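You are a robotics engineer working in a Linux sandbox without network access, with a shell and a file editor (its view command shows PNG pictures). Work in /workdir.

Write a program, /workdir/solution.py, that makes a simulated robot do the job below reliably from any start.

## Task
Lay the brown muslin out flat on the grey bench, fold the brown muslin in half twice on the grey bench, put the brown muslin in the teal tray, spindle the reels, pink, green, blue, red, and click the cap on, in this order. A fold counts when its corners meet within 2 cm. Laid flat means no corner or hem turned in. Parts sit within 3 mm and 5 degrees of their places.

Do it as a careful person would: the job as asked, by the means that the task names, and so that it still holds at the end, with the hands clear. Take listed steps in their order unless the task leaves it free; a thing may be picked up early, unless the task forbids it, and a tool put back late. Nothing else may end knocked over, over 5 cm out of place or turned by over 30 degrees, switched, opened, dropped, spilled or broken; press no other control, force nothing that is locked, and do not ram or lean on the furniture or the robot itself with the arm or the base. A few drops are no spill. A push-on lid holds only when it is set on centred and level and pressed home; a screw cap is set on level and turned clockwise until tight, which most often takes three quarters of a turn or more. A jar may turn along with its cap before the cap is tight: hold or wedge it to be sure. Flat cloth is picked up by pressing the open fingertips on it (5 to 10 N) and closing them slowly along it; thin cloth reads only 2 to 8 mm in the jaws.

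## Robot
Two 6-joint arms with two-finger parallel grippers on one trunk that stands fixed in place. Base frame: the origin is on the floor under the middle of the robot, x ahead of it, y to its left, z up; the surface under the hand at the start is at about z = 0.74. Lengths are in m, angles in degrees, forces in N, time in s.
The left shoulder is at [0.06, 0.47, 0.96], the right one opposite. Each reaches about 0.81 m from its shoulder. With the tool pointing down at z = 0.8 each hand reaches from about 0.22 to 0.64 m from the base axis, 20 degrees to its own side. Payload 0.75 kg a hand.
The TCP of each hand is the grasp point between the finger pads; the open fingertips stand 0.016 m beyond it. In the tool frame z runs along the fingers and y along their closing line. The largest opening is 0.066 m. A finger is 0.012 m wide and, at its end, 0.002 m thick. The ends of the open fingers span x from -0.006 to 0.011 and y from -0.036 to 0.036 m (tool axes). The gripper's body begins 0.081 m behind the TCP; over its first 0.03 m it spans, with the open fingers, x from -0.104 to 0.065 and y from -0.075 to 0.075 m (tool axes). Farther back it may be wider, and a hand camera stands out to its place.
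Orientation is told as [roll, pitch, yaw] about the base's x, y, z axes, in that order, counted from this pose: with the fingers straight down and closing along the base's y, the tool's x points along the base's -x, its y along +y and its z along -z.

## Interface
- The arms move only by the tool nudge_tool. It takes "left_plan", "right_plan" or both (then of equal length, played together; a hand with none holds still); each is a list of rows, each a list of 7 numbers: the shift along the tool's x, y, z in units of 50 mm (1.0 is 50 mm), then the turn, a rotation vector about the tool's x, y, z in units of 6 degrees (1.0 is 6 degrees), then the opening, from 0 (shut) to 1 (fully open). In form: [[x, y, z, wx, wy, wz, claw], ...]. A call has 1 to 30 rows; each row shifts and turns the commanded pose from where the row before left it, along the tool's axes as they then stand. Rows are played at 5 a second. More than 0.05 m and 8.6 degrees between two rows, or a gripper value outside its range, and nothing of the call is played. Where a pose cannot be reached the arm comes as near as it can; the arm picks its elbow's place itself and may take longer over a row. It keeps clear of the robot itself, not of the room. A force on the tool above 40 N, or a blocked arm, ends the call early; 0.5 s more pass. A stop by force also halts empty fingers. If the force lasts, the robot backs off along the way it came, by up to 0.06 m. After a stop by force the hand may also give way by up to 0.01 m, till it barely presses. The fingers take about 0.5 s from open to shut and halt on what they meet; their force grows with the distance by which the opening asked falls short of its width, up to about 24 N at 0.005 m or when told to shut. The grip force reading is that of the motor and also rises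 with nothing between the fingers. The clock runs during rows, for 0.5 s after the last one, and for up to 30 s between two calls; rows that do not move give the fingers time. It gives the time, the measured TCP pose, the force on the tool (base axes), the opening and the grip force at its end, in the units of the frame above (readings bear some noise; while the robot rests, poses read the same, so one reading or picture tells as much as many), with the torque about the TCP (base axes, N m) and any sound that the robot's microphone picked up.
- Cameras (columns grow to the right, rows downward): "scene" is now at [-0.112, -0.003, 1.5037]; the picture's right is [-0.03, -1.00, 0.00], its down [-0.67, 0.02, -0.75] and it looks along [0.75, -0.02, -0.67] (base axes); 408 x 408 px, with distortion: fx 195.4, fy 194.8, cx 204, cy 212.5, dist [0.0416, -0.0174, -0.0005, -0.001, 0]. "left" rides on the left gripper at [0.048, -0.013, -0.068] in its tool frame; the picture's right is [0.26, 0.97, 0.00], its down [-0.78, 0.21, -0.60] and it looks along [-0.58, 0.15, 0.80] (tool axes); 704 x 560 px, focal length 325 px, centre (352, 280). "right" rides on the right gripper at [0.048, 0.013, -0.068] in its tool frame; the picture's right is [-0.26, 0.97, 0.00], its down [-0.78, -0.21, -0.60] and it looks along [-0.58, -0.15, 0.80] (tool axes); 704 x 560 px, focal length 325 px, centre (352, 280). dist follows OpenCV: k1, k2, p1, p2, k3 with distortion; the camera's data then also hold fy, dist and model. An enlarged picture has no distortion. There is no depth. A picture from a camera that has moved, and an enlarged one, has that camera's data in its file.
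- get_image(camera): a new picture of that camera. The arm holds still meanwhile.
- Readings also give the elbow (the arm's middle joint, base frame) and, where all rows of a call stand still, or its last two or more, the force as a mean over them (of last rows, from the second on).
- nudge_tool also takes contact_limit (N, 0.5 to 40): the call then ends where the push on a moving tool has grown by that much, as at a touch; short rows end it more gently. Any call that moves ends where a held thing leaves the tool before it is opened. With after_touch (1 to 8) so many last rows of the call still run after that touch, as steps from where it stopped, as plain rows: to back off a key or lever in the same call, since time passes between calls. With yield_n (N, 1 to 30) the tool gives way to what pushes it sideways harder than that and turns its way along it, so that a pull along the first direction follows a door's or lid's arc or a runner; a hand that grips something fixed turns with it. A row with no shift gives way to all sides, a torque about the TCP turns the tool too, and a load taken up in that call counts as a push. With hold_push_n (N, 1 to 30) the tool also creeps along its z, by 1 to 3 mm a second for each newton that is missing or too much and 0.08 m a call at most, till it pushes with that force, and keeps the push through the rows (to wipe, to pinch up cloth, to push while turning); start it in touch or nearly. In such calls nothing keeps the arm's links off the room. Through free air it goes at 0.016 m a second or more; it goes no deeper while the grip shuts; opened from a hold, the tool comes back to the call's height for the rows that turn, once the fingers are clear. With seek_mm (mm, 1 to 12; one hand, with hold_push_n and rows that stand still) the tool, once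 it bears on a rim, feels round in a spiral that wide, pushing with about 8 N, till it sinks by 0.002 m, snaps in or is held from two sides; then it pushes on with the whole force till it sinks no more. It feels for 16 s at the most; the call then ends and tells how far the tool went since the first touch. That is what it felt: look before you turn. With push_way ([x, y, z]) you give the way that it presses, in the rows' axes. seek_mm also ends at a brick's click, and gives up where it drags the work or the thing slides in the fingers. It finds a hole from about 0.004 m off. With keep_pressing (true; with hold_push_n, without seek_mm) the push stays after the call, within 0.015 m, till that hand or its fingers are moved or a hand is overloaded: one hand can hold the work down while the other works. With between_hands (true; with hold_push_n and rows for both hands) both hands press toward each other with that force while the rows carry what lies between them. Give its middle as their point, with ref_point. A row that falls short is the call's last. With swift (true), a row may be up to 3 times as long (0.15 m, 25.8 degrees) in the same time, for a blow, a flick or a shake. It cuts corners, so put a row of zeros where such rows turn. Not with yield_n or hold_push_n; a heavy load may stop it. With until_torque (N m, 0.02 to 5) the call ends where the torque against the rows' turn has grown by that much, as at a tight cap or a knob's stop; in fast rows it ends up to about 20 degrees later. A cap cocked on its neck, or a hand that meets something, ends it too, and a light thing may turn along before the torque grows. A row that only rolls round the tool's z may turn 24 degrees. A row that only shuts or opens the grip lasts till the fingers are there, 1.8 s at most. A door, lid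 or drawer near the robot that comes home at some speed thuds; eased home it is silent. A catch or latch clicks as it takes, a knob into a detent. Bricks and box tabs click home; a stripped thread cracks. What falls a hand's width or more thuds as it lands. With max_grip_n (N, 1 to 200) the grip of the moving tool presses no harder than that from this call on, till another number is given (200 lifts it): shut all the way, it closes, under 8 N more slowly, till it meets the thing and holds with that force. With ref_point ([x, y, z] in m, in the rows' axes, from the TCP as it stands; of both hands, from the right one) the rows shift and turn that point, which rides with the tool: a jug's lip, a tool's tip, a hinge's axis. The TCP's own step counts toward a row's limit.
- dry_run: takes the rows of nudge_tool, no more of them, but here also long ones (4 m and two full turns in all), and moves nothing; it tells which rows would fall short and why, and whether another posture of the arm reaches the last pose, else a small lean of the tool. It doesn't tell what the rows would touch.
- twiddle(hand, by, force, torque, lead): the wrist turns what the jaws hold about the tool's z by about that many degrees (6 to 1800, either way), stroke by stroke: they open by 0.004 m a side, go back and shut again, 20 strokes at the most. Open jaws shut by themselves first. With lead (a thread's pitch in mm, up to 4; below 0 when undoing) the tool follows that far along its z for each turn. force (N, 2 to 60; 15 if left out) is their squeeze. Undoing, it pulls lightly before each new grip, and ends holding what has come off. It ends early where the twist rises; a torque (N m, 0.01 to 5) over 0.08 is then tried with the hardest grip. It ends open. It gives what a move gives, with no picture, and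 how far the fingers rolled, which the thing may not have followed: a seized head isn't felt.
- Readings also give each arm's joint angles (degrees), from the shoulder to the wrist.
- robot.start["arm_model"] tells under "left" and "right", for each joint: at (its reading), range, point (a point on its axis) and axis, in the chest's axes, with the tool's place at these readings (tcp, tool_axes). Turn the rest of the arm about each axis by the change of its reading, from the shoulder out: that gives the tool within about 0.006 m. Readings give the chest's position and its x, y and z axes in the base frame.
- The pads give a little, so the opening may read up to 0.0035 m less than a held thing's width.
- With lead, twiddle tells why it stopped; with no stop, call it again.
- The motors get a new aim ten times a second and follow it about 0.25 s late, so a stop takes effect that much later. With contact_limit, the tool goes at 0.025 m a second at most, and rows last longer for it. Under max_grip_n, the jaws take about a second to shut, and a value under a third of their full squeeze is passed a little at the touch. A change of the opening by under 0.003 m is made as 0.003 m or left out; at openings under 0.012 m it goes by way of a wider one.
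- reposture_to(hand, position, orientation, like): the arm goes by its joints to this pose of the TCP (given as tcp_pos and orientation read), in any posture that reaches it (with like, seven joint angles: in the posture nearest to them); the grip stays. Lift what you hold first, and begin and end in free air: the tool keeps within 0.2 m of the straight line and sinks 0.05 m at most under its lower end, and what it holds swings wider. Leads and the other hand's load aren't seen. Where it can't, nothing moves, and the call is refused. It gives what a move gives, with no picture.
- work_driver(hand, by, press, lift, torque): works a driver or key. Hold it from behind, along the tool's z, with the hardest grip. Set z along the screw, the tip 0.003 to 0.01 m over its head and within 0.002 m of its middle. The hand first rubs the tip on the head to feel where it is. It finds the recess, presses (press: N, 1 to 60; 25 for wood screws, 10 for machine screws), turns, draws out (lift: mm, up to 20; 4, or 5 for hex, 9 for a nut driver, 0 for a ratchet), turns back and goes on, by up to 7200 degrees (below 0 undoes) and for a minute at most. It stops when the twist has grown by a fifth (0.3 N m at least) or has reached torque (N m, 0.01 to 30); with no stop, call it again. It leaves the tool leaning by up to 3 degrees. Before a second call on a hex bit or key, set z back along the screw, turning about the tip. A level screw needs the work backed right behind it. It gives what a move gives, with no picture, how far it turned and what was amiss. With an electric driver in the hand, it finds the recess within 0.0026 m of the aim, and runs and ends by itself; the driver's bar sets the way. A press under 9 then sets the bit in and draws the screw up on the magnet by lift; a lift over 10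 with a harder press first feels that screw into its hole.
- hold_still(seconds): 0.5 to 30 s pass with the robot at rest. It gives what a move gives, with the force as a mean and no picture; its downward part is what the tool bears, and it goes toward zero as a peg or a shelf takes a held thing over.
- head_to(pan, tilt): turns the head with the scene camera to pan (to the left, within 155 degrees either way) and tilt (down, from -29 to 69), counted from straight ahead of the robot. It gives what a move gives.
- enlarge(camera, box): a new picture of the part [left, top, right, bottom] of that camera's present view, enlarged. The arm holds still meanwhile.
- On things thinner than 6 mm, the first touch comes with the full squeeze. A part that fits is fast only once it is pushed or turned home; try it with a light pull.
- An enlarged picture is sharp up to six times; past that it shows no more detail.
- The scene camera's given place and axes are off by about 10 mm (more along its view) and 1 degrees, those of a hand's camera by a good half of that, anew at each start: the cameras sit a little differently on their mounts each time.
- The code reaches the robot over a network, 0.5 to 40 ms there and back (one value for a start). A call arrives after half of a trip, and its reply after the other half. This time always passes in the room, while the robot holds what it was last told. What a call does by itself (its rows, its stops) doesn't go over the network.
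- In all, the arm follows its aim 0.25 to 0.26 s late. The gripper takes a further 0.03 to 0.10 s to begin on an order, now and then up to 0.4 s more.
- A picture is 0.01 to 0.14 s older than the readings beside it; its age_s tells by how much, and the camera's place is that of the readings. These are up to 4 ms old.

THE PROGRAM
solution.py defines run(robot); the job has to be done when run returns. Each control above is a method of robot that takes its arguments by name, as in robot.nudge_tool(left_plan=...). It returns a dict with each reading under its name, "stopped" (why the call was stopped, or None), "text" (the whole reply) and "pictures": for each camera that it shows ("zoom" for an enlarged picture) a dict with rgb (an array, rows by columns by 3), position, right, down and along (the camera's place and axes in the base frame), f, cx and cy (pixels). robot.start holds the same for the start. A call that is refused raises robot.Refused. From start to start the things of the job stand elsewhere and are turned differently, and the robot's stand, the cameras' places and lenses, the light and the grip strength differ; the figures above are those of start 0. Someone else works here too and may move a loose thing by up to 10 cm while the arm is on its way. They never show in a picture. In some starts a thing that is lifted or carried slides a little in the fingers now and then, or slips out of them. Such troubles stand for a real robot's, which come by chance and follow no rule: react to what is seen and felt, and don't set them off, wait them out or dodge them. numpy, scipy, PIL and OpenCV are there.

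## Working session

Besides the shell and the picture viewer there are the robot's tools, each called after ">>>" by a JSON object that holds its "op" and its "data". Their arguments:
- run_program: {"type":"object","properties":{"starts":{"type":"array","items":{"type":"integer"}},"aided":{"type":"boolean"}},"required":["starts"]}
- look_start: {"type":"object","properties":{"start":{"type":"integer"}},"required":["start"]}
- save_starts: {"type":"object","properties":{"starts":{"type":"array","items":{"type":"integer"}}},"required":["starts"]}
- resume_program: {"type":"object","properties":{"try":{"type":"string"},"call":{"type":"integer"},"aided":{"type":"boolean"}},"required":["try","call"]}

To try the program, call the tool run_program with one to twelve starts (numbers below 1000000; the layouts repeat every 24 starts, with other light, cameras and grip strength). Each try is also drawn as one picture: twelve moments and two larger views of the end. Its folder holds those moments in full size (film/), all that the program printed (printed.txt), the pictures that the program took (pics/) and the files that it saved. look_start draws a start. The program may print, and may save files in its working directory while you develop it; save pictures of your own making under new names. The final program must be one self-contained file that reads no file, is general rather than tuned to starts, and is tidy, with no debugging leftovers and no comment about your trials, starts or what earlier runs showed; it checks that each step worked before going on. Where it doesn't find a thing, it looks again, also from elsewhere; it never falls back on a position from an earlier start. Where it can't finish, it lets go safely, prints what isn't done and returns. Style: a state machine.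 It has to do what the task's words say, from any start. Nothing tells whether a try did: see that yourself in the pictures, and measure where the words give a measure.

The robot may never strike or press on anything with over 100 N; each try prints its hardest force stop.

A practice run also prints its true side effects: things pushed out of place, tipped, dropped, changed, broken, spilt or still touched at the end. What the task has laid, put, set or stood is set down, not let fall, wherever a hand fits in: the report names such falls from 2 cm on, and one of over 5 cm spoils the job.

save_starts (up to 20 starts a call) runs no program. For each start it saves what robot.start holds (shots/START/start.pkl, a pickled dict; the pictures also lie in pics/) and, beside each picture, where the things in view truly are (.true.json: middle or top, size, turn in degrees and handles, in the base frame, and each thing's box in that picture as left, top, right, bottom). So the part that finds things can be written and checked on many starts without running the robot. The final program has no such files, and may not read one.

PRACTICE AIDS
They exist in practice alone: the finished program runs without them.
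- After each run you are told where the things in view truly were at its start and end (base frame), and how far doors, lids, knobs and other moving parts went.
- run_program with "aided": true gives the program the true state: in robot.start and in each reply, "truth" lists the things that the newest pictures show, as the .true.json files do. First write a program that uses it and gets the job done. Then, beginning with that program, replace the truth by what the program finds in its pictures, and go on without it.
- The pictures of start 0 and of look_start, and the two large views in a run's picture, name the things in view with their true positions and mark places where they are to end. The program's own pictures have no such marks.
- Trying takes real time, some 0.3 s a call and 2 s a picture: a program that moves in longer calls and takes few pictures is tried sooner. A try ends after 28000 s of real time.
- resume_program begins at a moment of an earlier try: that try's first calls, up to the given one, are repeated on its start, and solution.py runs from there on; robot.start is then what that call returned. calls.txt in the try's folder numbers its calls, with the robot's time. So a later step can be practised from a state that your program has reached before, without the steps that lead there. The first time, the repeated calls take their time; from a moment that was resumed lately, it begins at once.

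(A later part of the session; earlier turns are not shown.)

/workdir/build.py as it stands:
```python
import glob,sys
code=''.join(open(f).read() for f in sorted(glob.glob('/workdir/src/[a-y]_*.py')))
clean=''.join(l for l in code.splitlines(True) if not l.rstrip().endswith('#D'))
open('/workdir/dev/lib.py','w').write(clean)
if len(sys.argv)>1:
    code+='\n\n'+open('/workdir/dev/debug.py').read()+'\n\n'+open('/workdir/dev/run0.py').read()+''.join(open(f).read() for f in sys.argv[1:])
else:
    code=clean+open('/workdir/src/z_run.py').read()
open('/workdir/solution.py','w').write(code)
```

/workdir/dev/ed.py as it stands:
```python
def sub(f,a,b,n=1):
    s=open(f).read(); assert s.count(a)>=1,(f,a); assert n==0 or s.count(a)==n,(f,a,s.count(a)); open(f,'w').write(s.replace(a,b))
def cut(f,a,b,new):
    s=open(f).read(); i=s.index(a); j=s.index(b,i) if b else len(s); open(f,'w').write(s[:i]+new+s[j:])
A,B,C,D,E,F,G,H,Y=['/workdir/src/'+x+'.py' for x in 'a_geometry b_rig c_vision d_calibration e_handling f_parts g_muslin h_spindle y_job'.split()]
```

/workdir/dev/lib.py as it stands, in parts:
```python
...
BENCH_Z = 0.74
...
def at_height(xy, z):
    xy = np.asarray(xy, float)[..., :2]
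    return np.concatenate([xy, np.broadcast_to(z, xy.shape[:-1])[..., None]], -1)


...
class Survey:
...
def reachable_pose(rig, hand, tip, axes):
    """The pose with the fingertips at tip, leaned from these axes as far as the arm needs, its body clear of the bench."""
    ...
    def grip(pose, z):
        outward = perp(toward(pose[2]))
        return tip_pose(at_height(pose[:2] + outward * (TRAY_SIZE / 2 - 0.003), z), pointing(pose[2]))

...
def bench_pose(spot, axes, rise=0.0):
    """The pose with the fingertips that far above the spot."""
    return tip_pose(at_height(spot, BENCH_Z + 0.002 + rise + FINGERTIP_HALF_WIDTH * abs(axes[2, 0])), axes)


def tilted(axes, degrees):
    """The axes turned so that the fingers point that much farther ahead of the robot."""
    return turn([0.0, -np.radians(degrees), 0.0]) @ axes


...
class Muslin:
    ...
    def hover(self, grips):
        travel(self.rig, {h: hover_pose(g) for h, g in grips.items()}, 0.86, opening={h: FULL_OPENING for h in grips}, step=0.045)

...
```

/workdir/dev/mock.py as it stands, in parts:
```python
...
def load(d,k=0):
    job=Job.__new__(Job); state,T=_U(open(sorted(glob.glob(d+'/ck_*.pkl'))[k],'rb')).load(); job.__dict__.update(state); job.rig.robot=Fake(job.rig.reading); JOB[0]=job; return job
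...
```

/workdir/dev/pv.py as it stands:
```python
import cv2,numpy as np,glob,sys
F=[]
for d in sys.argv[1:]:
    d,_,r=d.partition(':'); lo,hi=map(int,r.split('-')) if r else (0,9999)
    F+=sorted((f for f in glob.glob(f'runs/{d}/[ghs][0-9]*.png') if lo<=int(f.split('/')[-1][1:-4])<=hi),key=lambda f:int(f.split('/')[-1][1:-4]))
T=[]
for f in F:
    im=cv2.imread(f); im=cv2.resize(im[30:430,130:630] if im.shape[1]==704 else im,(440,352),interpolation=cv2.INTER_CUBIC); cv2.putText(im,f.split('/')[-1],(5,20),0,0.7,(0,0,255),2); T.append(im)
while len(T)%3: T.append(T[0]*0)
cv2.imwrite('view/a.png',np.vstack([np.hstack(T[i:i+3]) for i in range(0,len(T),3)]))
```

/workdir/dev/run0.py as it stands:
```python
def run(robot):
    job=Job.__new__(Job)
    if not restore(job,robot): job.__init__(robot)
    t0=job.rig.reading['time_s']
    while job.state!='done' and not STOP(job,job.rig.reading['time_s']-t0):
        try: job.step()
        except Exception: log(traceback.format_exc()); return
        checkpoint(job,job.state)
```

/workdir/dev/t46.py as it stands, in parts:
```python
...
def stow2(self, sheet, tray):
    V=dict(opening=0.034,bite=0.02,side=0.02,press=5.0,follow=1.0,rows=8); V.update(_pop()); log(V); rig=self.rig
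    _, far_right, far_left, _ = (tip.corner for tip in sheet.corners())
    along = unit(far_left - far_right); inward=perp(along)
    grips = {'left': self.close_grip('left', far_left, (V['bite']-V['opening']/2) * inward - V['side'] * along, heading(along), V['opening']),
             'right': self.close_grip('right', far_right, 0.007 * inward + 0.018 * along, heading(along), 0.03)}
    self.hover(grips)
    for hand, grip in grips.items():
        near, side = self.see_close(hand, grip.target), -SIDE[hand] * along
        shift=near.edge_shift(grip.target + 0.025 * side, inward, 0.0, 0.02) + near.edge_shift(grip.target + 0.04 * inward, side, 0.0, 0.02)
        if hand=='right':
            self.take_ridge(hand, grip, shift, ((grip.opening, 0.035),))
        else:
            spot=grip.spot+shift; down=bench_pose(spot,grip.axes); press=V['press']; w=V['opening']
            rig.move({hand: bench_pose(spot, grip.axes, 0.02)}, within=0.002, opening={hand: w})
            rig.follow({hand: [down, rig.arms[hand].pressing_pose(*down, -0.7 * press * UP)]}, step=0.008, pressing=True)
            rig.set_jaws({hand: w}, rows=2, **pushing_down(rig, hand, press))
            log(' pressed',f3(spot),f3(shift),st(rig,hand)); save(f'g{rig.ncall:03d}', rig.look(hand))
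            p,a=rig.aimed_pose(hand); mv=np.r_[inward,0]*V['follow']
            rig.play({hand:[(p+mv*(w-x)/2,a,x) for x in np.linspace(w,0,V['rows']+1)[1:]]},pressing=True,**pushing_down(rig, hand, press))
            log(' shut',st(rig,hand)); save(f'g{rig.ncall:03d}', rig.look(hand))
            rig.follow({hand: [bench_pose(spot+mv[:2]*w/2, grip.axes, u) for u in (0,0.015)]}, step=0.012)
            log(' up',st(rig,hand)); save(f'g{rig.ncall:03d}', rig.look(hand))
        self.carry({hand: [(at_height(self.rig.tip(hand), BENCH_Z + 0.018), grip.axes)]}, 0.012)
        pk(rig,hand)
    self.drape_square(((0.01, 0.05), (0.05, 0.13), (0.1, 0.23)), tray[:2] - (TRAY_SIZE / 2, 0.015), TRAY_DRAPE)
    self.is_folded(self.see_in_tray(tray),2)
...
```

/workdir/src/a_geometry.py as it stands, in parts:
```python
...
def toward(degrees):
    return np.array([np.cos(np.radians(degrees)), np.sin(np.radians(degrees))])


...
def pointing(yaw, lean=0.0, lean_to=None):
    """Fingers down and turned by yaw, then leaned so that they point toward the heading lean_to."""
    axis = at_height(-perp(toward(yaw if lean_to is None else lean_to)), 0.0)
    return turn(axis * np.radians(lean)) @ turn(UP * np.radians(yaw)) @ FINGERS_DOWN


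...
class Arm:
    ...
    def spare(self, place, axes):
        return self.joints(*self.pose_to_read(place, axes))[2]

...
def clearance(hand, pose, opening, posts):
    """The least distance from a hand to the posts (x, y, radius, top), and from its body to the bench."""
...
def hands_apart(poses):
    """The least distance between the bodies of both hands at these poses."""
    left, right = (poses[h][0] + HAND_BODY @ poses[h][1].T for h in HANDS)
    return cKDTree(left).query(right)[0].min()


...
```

View /workdir/view/a.png

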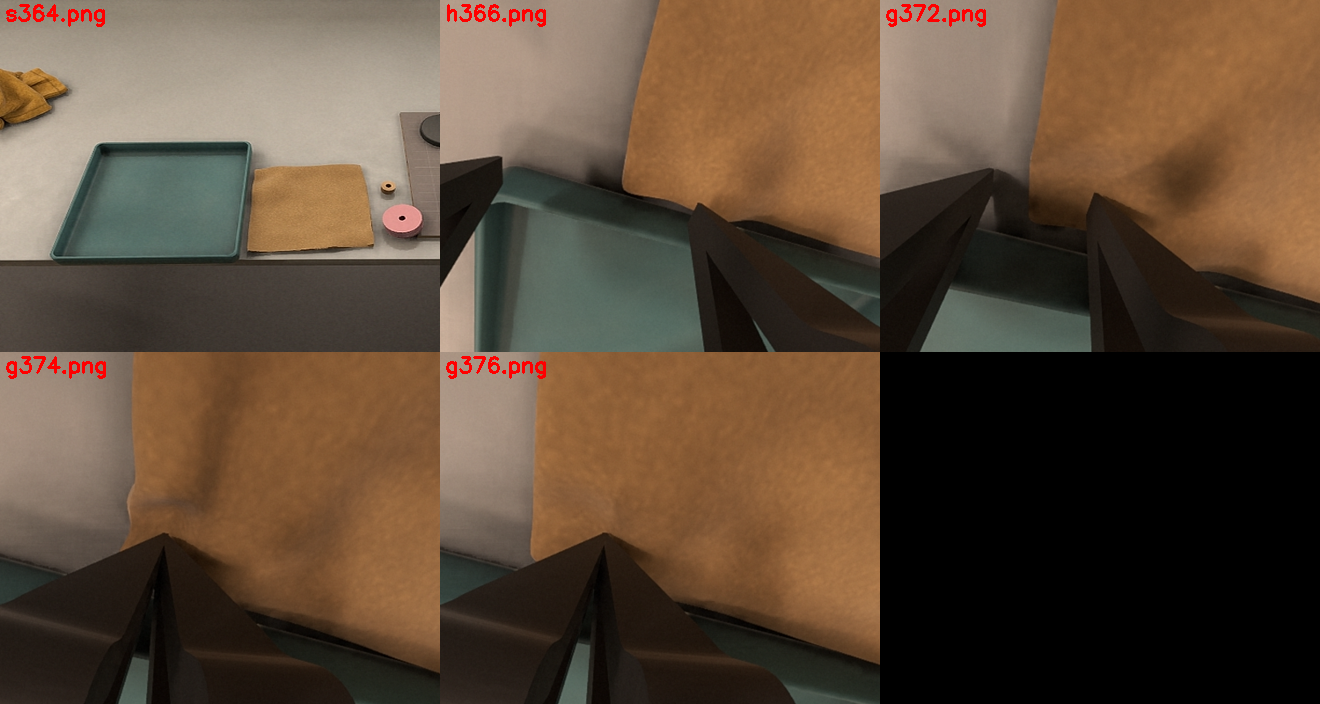

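```bash
cd /workdir; export OMP_NUM_THREADS=1; cat > /tmp/m5.py <<'EOF'
exec(open('/workdir/dev/mock.py').read())
for r,spots in (('115_start12',[(0.41,0.10),(0.42,0.11)]),('115_start14',[(0.46,0.05),(0.47,0.06)])):
    job=load('/workdir/runs/'+r); rig=job.rig
    for s in spots:
        for yaw in (85,90,97):
            print(r,s,yaw,[round(rig.arms['left'].spare(*bench_pose(np.array(s),tilted(pointing(yaw),t),up)),1) for up in (0,0.05) for t in (0,-8,-12,-16,-20)])
    for s in [(spots[0][0]+0.01,spots[0][1]-0.14)]:
        print('right',[round(rig.arms['right'].spare(*bench_pose(np.array(s),tilted(pointing(90,24),t),up)),1) for up in (0,0.05) for t in (0,-8,-12,-16,-20)])
EOF
python /tmp/m5.py; sed -n '/^class Arm/,$p' src/a_geometry.py
```

```text
115_start12 (0.41, 0.1) 85 [np.float64(9.0), np.float64(9.0), np.float64(9.0), np.float64(9.0), np.float64(9.0), np.float64(9.0), np.float64(9.0), np.float64(9.0), np.float64(9.0), np.float64(9.0)]
115_start12 (0.41, 0.1) 90 [np.float64(9.0), np.float64(9.0), np.float64(9.0), np.float64(9.0), np.float64(9.0), np.float64(9.0), np.float64(9.0), np.float64(9.0), np.float64(9.0), np.float64(9.0)]
115_start12 (0.41, 0.1) 97 [np.float64(9.0), np.float64(9.0), np.float64(9.0), np.float64(9.0), np.float64(9.0), np.float64(9.0), np.float64(9.0), np.float64(9.0), np.float64(9.0), np.float64(9.0)]
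115_start12 (0.42, 0.11) 85 [np.float64(9.0), np.float64(9.0), np.float64(9.0), np.float64(9.0), np.float64(9.0), np.float64(9.0), np.float64(9.0), np.float64(9.0), np.float64(9.0), np.float64(9.0)]
115_start12 (0.42, 0.11) 90 [np.float64(9.0), np.float64(9.0), np.float64(9.0), np.float64(9.0), np.float64(9.0), np.float64(9.0), np.float64(9.0), np.float64(9.0), np.float64(9.0), np.float64(9.0)]
115_start12 (0.42, 0.11) 97 [np.float64(9.0), np.float64(9.0), np.float64(9.0), np.float64(9.0), np.float64(9.0), np.float64(9.0), np.float64(9.0), np.float64(9.0), np.float64(9.0), np.float64(9.0)]
right [np.float64(9.0), np.float64(9.0), np.float64(9.0), np.float64(9.0), np.float64(9.0), np.float64(9.0), np.float64(9.0), np.float64(9.0), np.float64(9.0), np.float64(9.0)]
115_start14 (0.46, 0.05) 85 [np.float64(6.3), np.float64(-2.7), np.float64(-11.4), np.float64(-11.7), np.float64(-12.1), np.float64(7.9), np.float64(-1.2), np.float64(-8.9), np.float64(-8.9), np.float64(-8.9)]
115_start14 (0.46, 0.05) 90 [np.float64(6.3), np.float64(-2.6), np.float64(-11.4), np.float64(-11.7), np.float64(-12.1), np.float64(7.9), np.float64(-1.1), np.float64(-8.9), np.float64(-8.9), np.float64(-8.9)]
115_start14 (0.46, 0.05) 97 [np.float64(6.4), np.float64(-2.4), np.float64(-11.4), np.float64(-11.7), np.float64(-12.1), np.float64(8.0), np.float64(-0.9), np.float64(-8.9), np.float64(-8.9), np.float64(-8.9)]
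115_start14 (0.47, 0.06) 85 [np.float64(6.3), np.float64(-3.0), np.float64(-11.4), np.float64(-11.7), np.float64(-12.1), np.float64(7.9), np.float64(-1.6), np.float64(-8.9), np.float64(-8.9), np.float64(-8.9)]
115_start14 (0.47, 0.06) 90 [np.float64(6.3), np.float64(-2.8), np.float64(-11.4), np.float64(-11.7), np.float64(-12.1), np.float64(7.9), np.float64(-1.4), np.float64(-8.9), np.float64(-8.9), np.float64(-8.9)]
115_start14 (0.47, 0.06) 97 [np.float64(6.4), np.float64(-2.7), np.float64(-11.4), np.float64(-11.7), np.float64(-12.1), np.float64(8.0), np.float64(-1.2), np.float64(-8.9), np.float64(-8.9), np.float64(-8.9)]
right [np.float64(9.0), np.float64(9.0), np.float64(9.0), np.float64(9.0), np.float64(7.6), np.float64(9.0), np.float64(9.0), np.float64(9.0), np.float64(9.0), np.float64(9.0)]
class Arm:
    """Reach of one arm, and the difference between its read and its true pose.

    errors holds six joint offsets, the shift and tilt of the arm's base, and the shift and turn
    of the hand camera on its mount."""

    ERROR_SPREAD = np.r_[np.radians([1.2, 0.5, 0.5, 4.0, 2.0, 2.5]), [0.005] * 3, np.radians([0.3] * 2),
                         [0.007] * 3, np.radians([0.6] * 3)]
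    JOINT_STIFFNESS = np.array([43.0, 200.0, 170.0, 10.0, 37.0, 10.0])      # N m per radian

    def __init__(self, hand, start):
        model = start["arm_model"][hand]
        points = np.array(model["point"]) + start["chest position"]
        self.shoulder = points[1]
        self.upper, self.fore = norm(points[3] - points[1]), norm(points[5] - points[3])
        self.hand = norm(np.array(model["tcp"]) + start["chest position"] - points[5])
        upper_lean = angle_between(points[3] - points[1], UP) * np.sign(
            (points[3] - points[1])[:2] @ (points[5] - points[1])[:2])
        self.upper_limit = upper_lean + model["range"][1][1] - model["at"][1]
        place, axes = read_pose(start, hand)
        camera = View(start["pictures"][hand])
        self.mount = axes.T @ (camera.place - place), axes.T @ camera.axes
        self.errors = np.zeros(len(self.ERROR_SPREAD))

    def joints(self, place, axes):
        """Points and axes of the six joints for a pose, and how far it stays inside the arm's limits (degrees)."""
        wrist = place - self.hand * axes[:, 2]
        span = wrist - self.shoulder
        out = at_height(unit(span[:2]), 0.0)
        length = np.clip(norm(span), 0.05, self.upper + self.fore - 1e-6)
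        bend = np.arccos(np.clip((self.upper ** 2 + length ** 2 - self.fore ** 2) / (2 * self.upper * length), -1, 1))
        lean = np.arctan2(norm(span[:2]), span[2]) - bend
        elbow = self.shoulder + self.upper * (np.sin(lean) * out + np.cos(lean) * UP)
        fore, pitch = unit(wrist - elbow), np.cross(UP, out)
        wrist_axis = unit(np.cross(fore, axes[:, 2]))
        wrist_bend = angle_between(fore, axes[:, 2])
        spare = min(np.degrees(bend) - 9, self.upper_limit - np.degrees(lean) - 2, wrist_bend - 10, 122 - wrist_bend,
                    100 - angle_between(pitch, wrist_axis), 168 - angle_between(wrist_axis, axes[:, 1]),
                    np.degrees(lean) + 20, 200 * (ELBOW_ROOM - abs(elbow[1] - self.shoulder[1]) * (lean < 0)))
        return (np.array([self.shoulder, self.shoulder, elbow, wrist, wrist, wrist]),
                np.array([UP, pitch, pitch, fore, wrist_axis, axes[:, 2]]), spare)

    def error_motion(self, points, axes, errors):
        """Rotation and shift from read to true, for one or many postures."""
        rotation, shift = turn([errors[9], errors[10], 0.0]), errors[6:9]
        shift = shift + self.shoulder - rotation @ self.shoulder
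        for k in range(6):
            joint, point = turn(axes[..., k, :] * errors[k]), points[..., k, :, None]
            shift = shift + (rotation @ (point - joint @ point))[..., 0]
            rotation = rotation @ joint
        return rotation, shift

    def true_pose(self, place, axes):
        rotation, shift = self.error_motion(*self.joints(place, axes)[:2], self.errors)
        return rotation @ place + shift, rotation @ axes

    def pose_to_read(self, place, axes):
        read = place, axes
        for _ in range(3):
            rotation, shift = self.error_motion(*self.joints(*read)[:2], self.errors)
            read = rotation.T @ (place - shift), rotation.T @ axes
        return read

    def camera_mount(self, errors=None):
        errors = self.errors if errors is None else errors
        return self.mount[0] + errors[11:14], self.mount[1] @ turn(errors[14:17])

    def spare(self, place, axes):
        return self.joints(*self.pose_to_read(place, axes))[2]

    def pressing_pose(self, place, axes, force):
        """Where to send the soft arm so that it stays at this pose and bears on what it touches with that force."""
        points, ways, _ = self.joints(place, axes)
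        return self.turned((place, axes), np.cross(ways, place + axes @ FINGERTIP - points) @ force / self.JOINT_STIFFNESS)

    def dead_band(self, place):
        """How far friction lets each joint trail its command; at the shoulder it grows with the load."""
        return np.radians([0.12, 0.25 + 1.1 * norm((place - self.shoulder)[:2]), 0.41, 0.23, 0.25, 0.13])

    def turned(self, pose, turns):
        """The pose after small turns of the joints."""
        points, ways, _ = self.joints(*pose)
        return pose[0] + turns @ np.cross(ways, pose[0] - points), turn(turns @ ways) @ pose[1]

    def turns_between(self, pose, other):
        """The turns of the joints that lead from one pose to another nearby."""
        points, ways, _ = self.joints(*pose)
        return np.linalg.lstsq(np.c_[np.cross(ways, pose[0] - points), ways].T,
                               np.r_[other[0] - pose[0], rotvec_of(other[1] @ pose[1].T)], rcond=1e-3)[0]

    def heading_to(self, place):
        return heading(np.asarray(place)[:2] - self.shoulder[:2])

    def reaches(self, tip, axes):
        place = tip - axes @ FINGERTIP
        return self.joints(place, axes)[2] > -8 and self.spare(place, axes) > 0

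    def leaned_to_reach(self, tip, axes, most=90):
        """These axes, leaned from or toward the shoulder just far enough for the fingertips to reach tip, or None."""
        pivot = at_height(-perp(toward(self.heading_to(tip))), 0.0)
        sense = 1 if norm((tip - self.shoulder)[:2]) > 0.3 else -1
        for lean in sense * np.r_[0:most + 1:3, -3:-19:-3]:
            leaned = turn(pivot * np.radians(lean)) @ axes
            if self.reaches(tip, leaned):
                return leaned
        return None

    def level_grip(self, tip, yaw, least=0.0):
        """The most upright axes of that yaw that put both fingertips level at tip, or None."""
        if abs(wrap(yaw - self.heading_to(tip))) <= 125:
            for lean in np.arange(least, 40, 3):
                if all(self.reaches(tip + UP * rise, pointing(yaw, lean)) for rise in (-0.015, 0.02)):
                    return pointing(yaw, lean)
        return None


def tip_pose(tip, axes):
    return np.asarray(tip, float) - axes @ FINGERTIP, axes


def lean_of(axes):
    return angle_between(axes[:, 2], -UP)


def yaw_of(axes):
    return heading(-perp(axes[:2, 1]))


def hand_points(hand, opening):
    """Points on the fingers, and on the body and camera of a hand, in its tool frame."""
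    back = np.arange(0.0, 0.09, 0.008)
    fingers = [np.c_[x + slope * back, side * (opening / 2 + 0.002 + thick * back), 0.015 - back]
               for x, slope in ((-0.002, -0.37), (0.003, 0.0), (0.008, 0.2)) for side in (1, -1) for thick in (0.0, 0.45)]
    body = np.stack(np.meshgrid(np.linspace(-0.104, 0.065, 12), np.linspace(-0.075, 0.075, 11), [-0.081, -0.11, -0.14]), -1)
    lens = np.array([[0.26 * SIDE[hand], 0.97, 0.0], [-0.78, 0.21 * SIDE[hand], -0.6], [-0.58, 0.15 * SIDE[hand], 0.8]])
    cube = np.stack(np.meshgrid([-0.022, 0, 0.022], [-0.022, 0, 0.022], [0.0, -0.03]), -1).reshape(-1, 3) @ lens
    return np.concatenate(fingers), np.r_[body.reshape(-1, 3), cube + [0.048, -0.013 * SIDE[hand], -0.068]]


def clearance(hand, pose, opening, posts):
    """The least distance from a hand to the posts (x, y, radius, top), and from its body to the bench."""
    fingers, body = (pose[0] + points @ pose[1].T for points in hand_points(hand, opening))
    points, least = np.r_[fingers, body], body[:, 2].min() - BENCH_Z
    if len(posts):
        x, y, radius, top = np.array(posts).T[..., None]
        aside, above = np.hypot(points[:, 0] - x, points[:, 1] - y) - radius, points[:, 2] - top
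        least = min(least, np.min(np.hypot(np.maximum(aside, 0), np.maximum(above, 0)) + np.minimum(np.maximum(aside, above), 0)))
    return least


def hands_apart(poses):
    """The least distance between the bodies of both hands at these poses."""
    left, right = (poses[h][0] + HAND_BODY @ poses[h][1].T for h in HANDS)
    return cKDTree(left).query(right)[0].min()


def platform_gap(pose):
    """How far the body of a hand stays from the platform that carries the arms."""
    return ((pose[0] + HAND_BODY @ pose[1].T)[:, ::2] - PLATFORM_EDGE).max(1).min()


def read_pose(reading, hand):
    axes = Rotation.from_euler("xyz", reading[hand + "_orientation"], degrees=True).as_matrix() @ FINGERS_DOWN
    return np.array(reading[hand + "_tcp_pos"], float), axes
```

```bash
cd /workdir; grep -h "pressed" runs/115_start12/log.txt | cut -c1-170; grep -h "ridge\|shut\|laid\|lifted" runs/109_*/log.txt | cut -c1-170; python - <<'EOF'
import cv2
a=[cv2.imread(f'/workdir/runs/{r}.png') for r in ('141_start12/g372','141_start12/g374','139_start12/g371','139_start12/g412')]
a=[cv2.resize(x[180:400,130:430],None,fx=2.2,fy=2.2,interpolation=cv2.INTER_CUBIC) for x in a]
import numpy as np
cv2.imwrite('/workdir/view/a.png',np.vstack([np.hstack(a[:2]),np.hstack(a[2:])]))
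EOF
```

```text
  pressed across [0.478, 0.144] yaw -77 [69 t102.8] left tip[0.4785, 0.144, 0.7431] lean0 F[0.4, -1.2, 9.9] w0.0654
  pressed on [0.375, 0.046] yaw 44 [85 t128.9] right tip[0.3746, 0.0454, 0.7447] lean6 F[2.8, 4.0, 11.7] w0.0419
  pressed edge [0.379, 0.252] yaw -74 [110 t162.8] left tip[0.3794, 0.2505, 0.7447] lean0 F[3.1, -2.5, 7.9] w0.0418
  pressed across [0.543, 0.312] yaw 33 [130 t196.8] left tip[0.5424, 0.311, 0.7437] lean0 F[1.0, -1.5, 9.2] w0.0658
  pressed on [0.35, 0.082] yaw 106 [143 t224.7] right tip[0.3498, 0.0835, 0.7456] lean18 F[1.9, 5.8, 11.3] w0.0418
  pressed edge [0.412, 0.255] yaw -57 [168 t259.2] left tip[0.4131, 0.2543, 0.7449] lean0 F[4.2, -2.1, 6.5] w0.0418
  pressed on [0.513, 0.292] yaw 2 [188 t292.6] left tip[0.5146, 0.2926, 0.7453] lean0 F[0.4, -0.3, 9.7] w0.0419
  pressed on [0.534, 0.008] yaw 32 [199 t304.0] right tip[0.5332, 0.0087, 0.7464] lean24 F[2.8, 2.8, 10.6] w0.0419
  pressed edge [0.367, 0.28] yaw -85 [220 t343.2] left tip[0.3658, 0.2804, 0.7451] lean0 F[2.9, -2.7, 6.0] w0.0419
  pressed edge [0.394, -0.042] yaw 95 [228 t357.2] right tip[0.3936, -0.0407, 0.7435] lean0 F[-0.8, -0.6, 8.5] w0.0419
  pressed edge [0.318, 0.295] yaw -92 [255 t404.1] left tip[0.3183, 0.2931, 0.745] lean0 F[2.8, -1.5, 5.4] w0.0418
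  pressed edge [0.309, -0.026] yaw 88 [263 t415.9] right tip[0.3075, -0.0251, 0.7437] lean0 F[-0.5, 0.5, 8.4] w0.0419
  pressed edge [0.413, 0.28] yaw -89 [292 t468.0] left tip[0.4151, 0.2803, 0.7452] lean1 F[3.5, -0.6, 12.1] w0.0418
  pressed edge [0.421, -0.039] yaw 91 [301 t478.2] right tip[0.4202, -0.0379, 0.7436] lean0 F[2.0, 2.0, 10.1] w0.0419
  pressed edge [0.397, 0.104] yaw 0 [321 t514.0] left tip[0.3955, 0.104, 0.7443] lean0 F[-0.3, -0.1, 7.6] w0.0418
  pressed across [0.394, 0.107] yaw -125 [357 t561.0] left tip[0.3954, 0.1065, 0.7431] lean0 F[2.7, -3.3, 9.9] w0.0659
  pressed across [0.476, 0.214] yaw -62 [375 t593.4] left tip[0.4755, 0.214, 0.7435] lean0 F[0.7, -0.8, 10.4] w0.0654
  pressed across [0.372, 0.149] yaw -95 [394 t639.2] left tip[0.373, 0.1504, 0.7436] lean0 F[1.0, -0.2, 8.4] w0.0658
  pressed on [0.324, 0.106] yaw 51 [410 t664.9] right tip[0.3233, 0.1059, 0.7456] lean15 F[2.0, 3.7, 10.3] w0.0419
  pressed edge [0.418, 0.176] yaw -36 [437 t699.5] left tip[0.4181, 0.1761, 0.7447] lean0 F[1.0, -1.6, 10.3] w0.0419
  shut [226 t353.8] left tip[0.4701, 0.0453, 0.7444] lean0 F[-1.0, 0.9, 0.0] w0.0024
  shut [235 t359.2] right tip[0.4952, -0.0864, 0.7515] lean24 F[-3.6, -2.4, 6.3] w0.0023
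   lifted [5.0, 4.0, 1.0] [-0.0, 3.0, -2.0] [-6.0, -2.0, 3.0] low [0.386, -0.097] [0.386, -0.097] [0.386, -0.097] top 0.986
```

View /workdir/view/a.png

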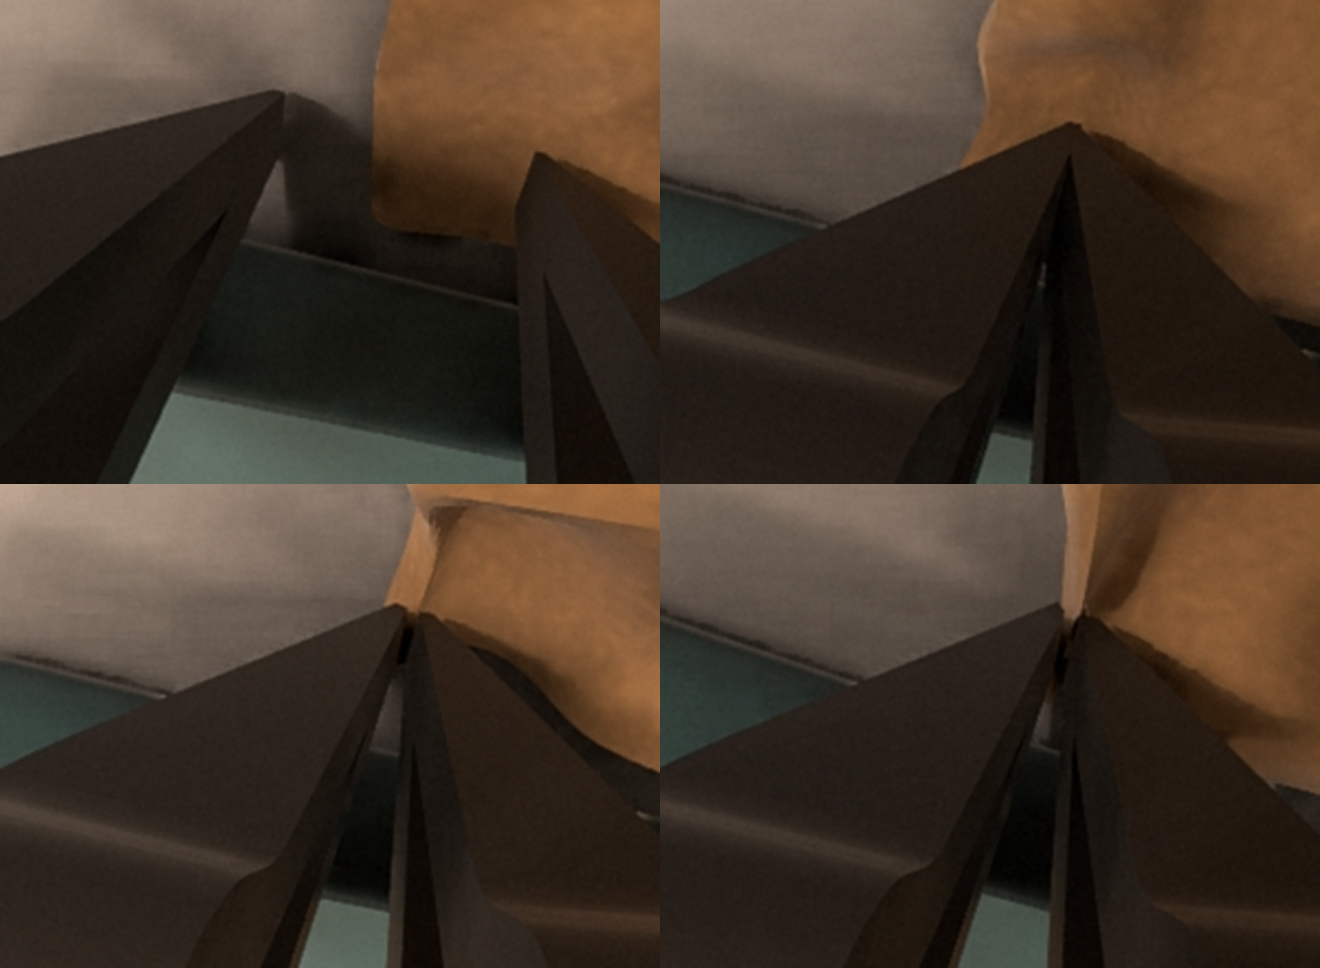

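```bash
cd /workdir; python - <<'EOF'
exec(open('/workdir/dev/ed.py').read())
T='/workdir/dev/t46.py'
sub(T,"rows=8); V.update","rows=8,tilt=10); V.update")
sub(T,"    self.hover(grips)\n","    g=grips['left']; grips['left']=g._replace(axes=reachable_pose(rig,'left',at_height(g.spot,BENCH_Z+0.003),tilted(g.axes,-V['tilt']))[1])\n    self.hover(grips)\n")
sub(T,"down=bench_pose(spot,grip.axes); press=V['press']; w=V['opening']","press=V['press']; w=V['opening']; down=bench_pose(spot,grip.axes,w/2*abs(grip.axes[2,1]))")
EOF
echo "rows=6,follow=0,bite=0.021,opening=0.03,press=4,side=0.022" > dev/queue.txt; python build.py dev/t46.py
```

```text
(no output)
```

>>> {"op": "resume_program", "data": {"try": "139_start12", "call": 363, "aided": true}}

```text
start 12: the program ran to its end; ended at 620 s after 41 calls; force stops 0; side effects: ck tray was pushed out of place; picture: runs/142_start12/film.png
truly, at the start (base frame, m): brown muslin middle [0.494, 0.033, 0.765], its own corners [[0.455, 0.028, 0.743], [0.511, -0.055, 0.751], [0.499, 0.109, 0.772], [0.479, 0.162, 0.741]], 17% lying open; grey bench top [0.63, 0.085, 0.74], turned -90.0 degrees; tray top [0.469, 0.299, 0.745], turned -88.0 degrees; pink lace reel middle [0.295, -0.105, 0.756], turned 167.0 degrees; green lace reel middle [0.37, -0.334, 0.756], turned 179.0 degrees; blue lace reel middle [0.344, -0.193, 0.76], turned -66.0 degrees; red lace reel middle [0.32, -0.268, 0.76], turned -90.0 degrees; wooden end cap middle [0.37, -0.09, 0.749], turned -159.0 degrees; small project board middle [0.42, -0.22, 0.744], turned -90.0 degrees; reel spindle middle [0.51, -0.195, 0.805], turned -90.0 degrees; teal tray middle [0.469, 0.299, 0.755], turned -88.0 degrees
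truly, at the end (base frame, m): brown muslin middle [0.33, 0.227, 0.749], its own corners [[0.236, 0.153, 0.746], [0.237, 0.157, 0.746], [0.273, 0.129, 0.749], [0.238, 0.152, 0.748]], 26% lying open; grey bench top [0.63, 0.085, 0.74], turned -90.0 degrees; tray top [0.344, 0.248, 0.745], turned -90.0 degrees; pink lace reel middle [0.295, -0.105, 0.756], turned 167.0 degrees; green lace reel middle [0.37, -0.334, 0.756], turned 179.0 degrees; blue lace reel middle [0.344, -0.193, 0.76], turned -66.0 degrees; red lace reel middle [0.32, -0.268, 0.76], turned -90.0 degrees; small project board middle [0.42, -0.22, 0.744], turned -90.0 degrees; reel spindle middle [0.51, -0.195, 0.805], turned -90.0 degrees; teal tray middle [0.344, 0.248, 0.755], turned -90.0 degrees; yellow t-shirt middle [0.593, 0.6, 0.772], its own corners (two of the hem, then the upper outer ends) [[0.514, 0.595, 0.741], [0.586, 0.603, 0.741], [0.642, 0.501, 0.741], [0.538, 0.676, 0.741]], the middle of its top edge [0.677, 0.577, 0.745], 20% lying open
```

```bash
cd /workdir; tail -n +9 runs/142_start12/log.txt | cut -c1-220; python dev/pv.py 142_start12:365-999
```

```text
   HANDS 0.016
   HANDS 0.016
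   HANDS 0.016
   HANDS 0.016
  ridge [0.422, -0.032] [0.003, -0.003] [389 t598.2] right tip[0.4243, -0.0346, 0.7477] lean24 F[-0.1, 1.6, 8.4] w0.0296
  shut [390 t599.1] right tip[0.4247, -0.0337, 0.75] lean24 F[2.5, 2.5, 8.7] w0.0077
>> right [-24.0, 8.0, -8.0] [-21.0, 10.0, -8.0] [-21.0, 9.0, -6.0] [0.287, -0.071, 0.749] top 0.778 tray [0.342, 0.249, 0.755]
>> lifted [8.0, 27.0, -52.0] [3.0, 39.0, -53.0] [0.0, 25.0, -52.0] [0.316, -0.083, 0.852] top 0.988 tray [0.342, 0.249, 0.755]
  lifted w 0.0026 0.0024 [-0.02, 0.143, 0.001]
>> laid [-37.0, 24.0, -3.0] [-36.0, 28.0, -3.0] [-35.0, 23.0, -1.0] [0.271, 0.128, 0.749] top 0.769 tray [0.342, 0.247, 0.755]
s404 share 0.26 (0.235,0.163 a123 c4.7 b0.0) (0.413,0.148 a102 c1.3 b2.3) (0.424,0.309 a103 c0.6 b0.0) (0.253,0.331 a92 c3.2 b6.0)
     true [[0.234, 0.152, 0.746], [0.235, 0.156, 0.746], [0.271, 0.128, 0.749], [0.236, 0.151, 0.748]] open 0.26 top 0.769
   folded 2 [3.0, -15.0, -3.0, -7.0] 1.05
== checkpoint 404 check_tray 619.5
```

View /workdir/view/a.png

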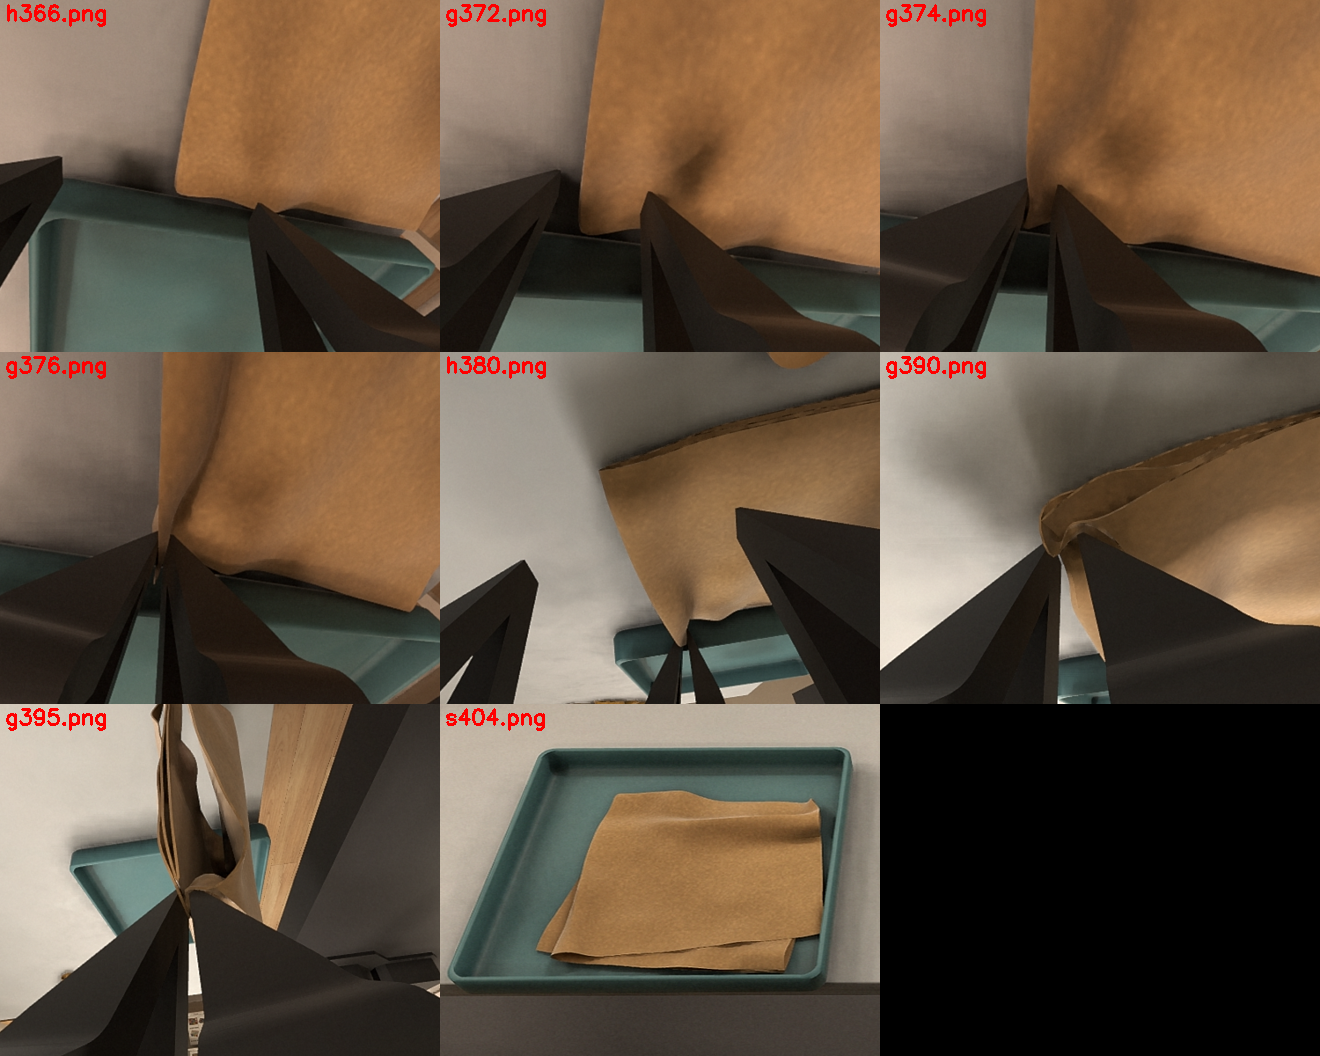

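```bash
cd /workdir; sed -n 9,22p runs/142_start12/log.txt | cut -c1-220;  grep -v HANDS runs/142_start12/log.txt | sed -n 9,16p | cut -c1-220; sed -n 375,395p runs/142_start12/calls.txt; sed -n '/def edge_shift/,/^    def /p' src/c_vision.py
```

```text
   HANDS 0.016
   HANDS 0.016
   HANDS 0.016
   HANDS 0.016
  ridge [0.422, -0.032] [0.003, -0.003] [389 t598.2] right tip[0.4243, -0.0346, 0.7477] lean24 F[-0.1, 1.6, 8.4] w0.0296
  shut [390 t599.1] right tip[0.4247, -0.0337, 0.75] lean24 F[2.5, 2.5, 8.7] w0.0077
>> right [-24.0, 8.0, -8.0] [-21.0, 10.0, -8.0] [-21.0, 9.0, -6.0] [0.287, -0.071, 0.749] top 0.778 tray [0.342, 0.249, 0.755]
>> lifted [8.0, 27.0, -52.0] [3.0, 39.0, -53.0] [0.0, 25.0, -52.0] [0.316, -0.083, 0.852] top 0.988 tray [0.342, 0.249, 0.755]
  lifted w 0.0026 0.0024 [-0.02, 0.143, 0.001]
>> laid [-37.0, 24.0, -3.0] [-36.0, 28.0, -3.0] [-35.0, 23.0, -1.0] [0.271, 0.128, 0.749] top 0.769 tray [0.342, 0.247, 0.755]
s404 share 0.26 (0.235,0.163 a123 c4.7 b0.0) (0.413,0.148 a102 c1.3 b2.3) (0.424,0.309 a103 c0.6 b0.0) (0.253,0.331 a92 c3.2 b6.0)
     true [[0.234, 0.152, 0.746], [0.235, 0.156, 0.746], [0.271, 0.128, 0.749], [0.236, 0.151, 0.748]] open 0.26 top 0.769
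   folded 2 [3.0, -15.0, -3.0, -7.0] 1.05
== checkpoint 404 check_tray 619.5
  ridge [0.422, -0.032] [0.003, -0.003] [389 t598.2] right tip[0.4243, -0.0346, 0.7477] lean24 F[-0.1, 1.6, 8.4] w0.0296
  shut [390 t599.1] right tip[0.4247, -0.0337, 0.75] lean24 F[2.5, 2.5, 8.7] w0.0077
>> right [-24.0, 8.0, -8.0] [-21.0, 10.0, -8.0] [-21.0, 9.0, -6.0] [0.287, -0.071, 0.749] top 0.778 tray [0.342, 0.249, 0.755]
>> lifted [8.0, 27.0, -52.0] [3.0, 39.0, -53.0] [0.0, 25.0, -52.0] [0.316, -0.083, 0.852] top 0.988 tray [0.342, 0.249, 0.755]
  lifted w 0.0026 0.0024 [-0.02, 0.143, 0.001]
>> laid [-37.0, 24.0, -3.0] [-36.0, 28.0, -3.0] [-35.0, 23.0, -1.0] [0.271, 0.128, 0.749] top 0.769 tray [0.342, 0.247, 0.755]
s404 share 0.26 (0.235,0.163 a123 c4.7 b0.0) (0.413,0.148 a102 c1.3 b2.3) (0.424,0.309 a103 c0.6 b0.0) (0.253,0.331 a92 c3.2 b6.0)
     true [[0.234, 0.152, 0.746], [0.235, 0.156, 0.746], [0.271, 0.128, 0.749], [0.236, 0.151, 0.748]] open 0.26 top 0.769
375 587.9 s get_image
376 589.1 s nudge_tool
377 589.1 s get_image
378 589.9 s nudge_tool
379 589.9 s get_image
380 589.9 s get_image
381 591.1 s nudge_tool
382 591.8 s nudge_tool
383 592.6 s nudge_tool
384 593.3 s nudge_tool
385 594.0 s nudge_tool
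386 596.0 s nudge_tool
387 596.7 s nudge_tool
388 597.5 s nudge_tool
389 598.2 s nudge_tool
390 599.1 s nudge_tool
391 599.1 s get_image
392 599.9 s nudge_tool
393 600.0 s get_image
394 603.0 s nudge_tool
395 603.0 s get_image
    def edge_shift(self, point, inward, least, most):
        """How far an edge lies from that point, judged by its parts from least to most to both sides of it."""
        aside, depth = np.abs((self.edge - point) @ perp(inward)), (self.edge - point) @ inward
        near = (aside >= least) & (aside < most) & (np.abs(depth) < 0.025)
        if near.sum() * self.STEP < most - least:
            raise Trouble("the muslin's edge is not where it was seen")
        return np.percentile(depth[near], 70) * inward

    def pinch_spot(self, target, yaw, opening, margin=0.005):
```

```bash
cd /workdir; cat runs/142_start12/log.txt | cut -c1-220 | head -12; ls runs/142_start12/ runs/142_start12/*/ | head -60
```

```text
restore /workdir/runs/141_start12/ck_0363_stow.pkl 0.0022
s364 share 0.26 (0.251,-0.064 a91 c0.8 b3.3) (0.430,-0.049 a98 c1.4 b3.7) (0.418,0.118 a100 c1.7 b3.2) (0.240,0.115 a89 c1.1 b3.8)
     true [[0.251, -0.063, 0.741], [0.256, -0.06, 0.741], [0.253, -0.062, 0.748], [0.251, -0.06, 0.743]] open 0.25 top 0.756
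{'opening': 0.03, 'bite': 0.021, 'side': 0.022, 'press': 4, 'follow': 0, 'rows': 6, 'tilt': 10}
 pressed [0.403, 0.105] [-0.01, 0.009] [372 t585.1] left tip[0.404, 0.106, 0.7459] lean10 F[1.8, -2.6, 10.3] w0.0294
 shut [374 t587.9] left tip[0.4036, 0.1076, 0.747] lean10 F[-0.5, -0.5, 9.5] w0.0082
 up [376 t589.1] left tip[0.4013, 0.1069, 0.76] lean10 F[-0.1, -0.5, -3.1] w0.0026
>> left [-4.0, -5.0, -8.0] [1.0, -3.0, -8.0] [-4.0, -1.0, -6.0] [0.257, -0.052, 0.749] top 0.776 tray [0.342, 0.249, 0.755]
   HANDS 0.016
   HANDS 0.016
   HANDS 0.016
   HANDS 0.016
runs/142_start12/:
calls.txt
ck.txt
ck_0404_check_tray.pkl
film
film.png
g372.pkl
g372.png
g374.pkl
g374.png
g376.pkl
g376.png
g390.pkl
g390.png
g395.pkl
g395.png
h366.pkl
h366.png
h380.pkl
h380.png
log.txt
pics
printed.txt
s364.pkl
s364.png
s404.pkl
s404.png
solution.py

runs/142_start12/film/:
00_574s.png
01_574s.png
02_590s.png
03_590s.png
04_600s.png
05_600s.png
06_603s.png
07_603s.png
08_620s.png
09_620s.png
10_620s.png
11_620s.png

runs/142_start12/pics/:
412_zoom.json
412_zoom.png
413_zoom.json
413_zoom.png
415_left.json
415_left.png
422_left.json
422_left.png
424_left.json
424_left.png
426_left.json
426_left.png
428_scene.json
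428_scene.png
429_right.json
429_right.png
```

```bash
cd /workdir; export OMP_NUM_THREADS=1; cat > /tmp/m5.py <<'EOF'
exec(open('/workdir/dev/mock.py').read())
for r,c in (('115_start12',np.array([0.43,-0.052])),('115_start14',np.array([0.482,-0.102]))):
    job=load('/workdir/runs/'+r); rig=job.rig; m=job.muslin
    L=bench_pose(c+(-0.012,0.152),reachable_pose(rig,'left',at_height(c+(-0.012,0.152),0.743),tilted(pointing(92),-10))[1])
    print(r,'posts',np.round(m.posts,3).tolist())
    print(' ref',round(hands_apart({'left':L,'right':bench_pose(c+(-0.007,0.018),pointing(92,24))}),3))
    for yaw in (110,120,130,140,-40,-50,-60):
        s=c+0.015*toward(135)
        print(' yaw',yaw,*[f"l{l}:{rig.arms['right'].spare(*bench_pose(s,pointing(yaw,l))):.0f}/{hands_apart({'left':L,'right':bench_pose(s,pointing(yaw,l))})*1000:.0f}/{clearance('right',bench_pose(s,pointing(yaw,l)),0.054,m.posts)*1000:.0f}" for l in ((20,26,32,38,44) if yaw>0 else (0,-10,-20,-30))])
EOF
python /tmp/m5.py; sed -n '/^def pointing/,/^def /p' src/a_geometry.py; grep -n "HAND_BODY" src/a_geometry.py | head -3;  sed -n '/def straddle_spot/,/^    def /p' src/c_vision.py
```

```text
115_start12 posts [[0.498, -0.195, 0.004, 0.861], [0.498, -0.195, 0.042, 0.763], [0.293, -0.104, 0.03, 0.772], [0.342, -0.194, 0.026, 0.775], [0.318, -0.269, 0.024, 0.775], [0.367, -0.337, 0.028, 0.771]]
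 ref 0.028
 yaw 110 l20:9/22/45 l26:9/33/33 l32:9/45/20 l38:9/58/10 l44:9/71/8
 yaw 120 l20:9/20/44 l26:9/31/31 l32:9/43/19 l38:9/55/8 l44:9/67/5
 yaw 130 l20:9/23/46 l26:9/32/35 l32:9/42/23 l38:8/53/12 l44:6/65/7
 yaw 140 l20:8/23/45 l26:7/32/32 l32:5/40/22 l38:2/49/13 l44:-1/58/5
 yaw -40 l0:9/3/48 l-10:9/14/28 l-20:8/25/5 l-30:5/39/4
 yaw -50 l0:9/9/57 l-10:9/23/36 l-20:9/35/12 l-30:9/47/3
 yaw -60 l0:9/11/61 l-10:9/23/40 l-20:9/35/16 l-30:9/50/2
115_start14 posts [[0.552, -0.242, 0.004, 0.861], [0.552, -0.242, 0.042, 0.763], [0.424, -0.282, 0.03, 0.775], [0.311, -0.157, 0.028, 0.772], [0.312, -0.298, 0.024, 0.773], [0.394, -0.388, 0.026, 0.771]]
 ref 0.027
 yaw 110 l20:9/21/45 l26:9/34/32 l32:9/47/20 l38:9/60/10 l44:9/74/8
 yaw 120 l20:9/19/43 l26:9/32/30 l32:9/45/18 l38:9/58/6 l44:8/70/3
 yaw 130 l20:9/22/46 l26:9/32/34 l32:7/45/22 l38:4/56/10 l44:2/68/5
 yaw 140 l20:7/30/44 l26:4/37/31 l32:1/45/20 l38:-3/56/11 l44:-8/66/3
 yaw -40 l0:9/11/47 l-10:9/20/27 l-20:6/34/2 l-30:1/49/-0
 yaw -50 l0:9/17/56 l-10:9/30/35 l-20:9/41/10 l-30:7/54/2
 yaw -60 l0:9/18/59 l-10:9/29/38 l-20:9/42/13 l-30:9/56/1
def pointing(yaw, lean=0.0, lean_to=None):
    """Fingers down and turned by yaw, then leaned so that they point toward the heading lean_to."""
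    axis = at_height(-perp(toward(yaw if lean_to is None else lean_to)), 0.0)
    return turn(axis * np.radians(lean)) @ turn(UP * np.radians(yaw)) @ FINGERS_DOWN


def rectangle(centre, size, yaw):
33:HAND_BODY = np.array([point for box in HAND_BOXES
317:    left, right = (poses[h][0] + HAND_BODY @ poses[h][1].T for h in HANDS)
323:    return ((pose[0] + HAND_BODY @ pose[1].T)[:, ::2] - PLATFORM_EDGE).max(1).min()
    def straddle_spot(self, tip, yaw, opening, bite):
        """The spot where the open fingertips stand on the bench with a tip between them, or None.

        bite is how far a square corner would stick out beyond the fingers."""
        inward = toward(yaw) * np.sign(toward(yaw) @ tip.inward)
        along, across = np.arange(-0.012, 0.05, 0.001), np.arange(-0.042, 0.042, 0.001)
        cloth = self.inside(tip.point + along[:, None, None] * inward + across[:, None] * perp(inward)) > self.chart.cell / 2
        row = int(np.searchsorted(np.cumsum(cloth.sum(1)) * 1e-6, bite ** 2))
        if not 12 < row < 46:
            return None
        taken, band = across[cloth[row]], across[cloth[row - 6:row + 7].any(0)]
        spare = (opening - np.ptp(band)) / 2 - 0.003
        if spare < 0:
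            return None
        middle = (band[0] + band[-1]) / 2
        return tip.point + along[row] * inward + np.clip(taken.mean(), middle - spare / 2, middle + spare / 2) * perp(inward)


def corner_doubt(tip):
    """Near 0 for a tip that looks like a square corner lying flat."""
    return min(abs(tip.angle - 90) / 25, 2.0) + min(tip.crooked / 0.004, 1.5) + min(tip.blunt / 0.008, 1.5)


def is_square(tip):
    return abs(tip.angle - 90) < 17 and tip.crooked < 0.004 and tip.blunt < 0.008
```

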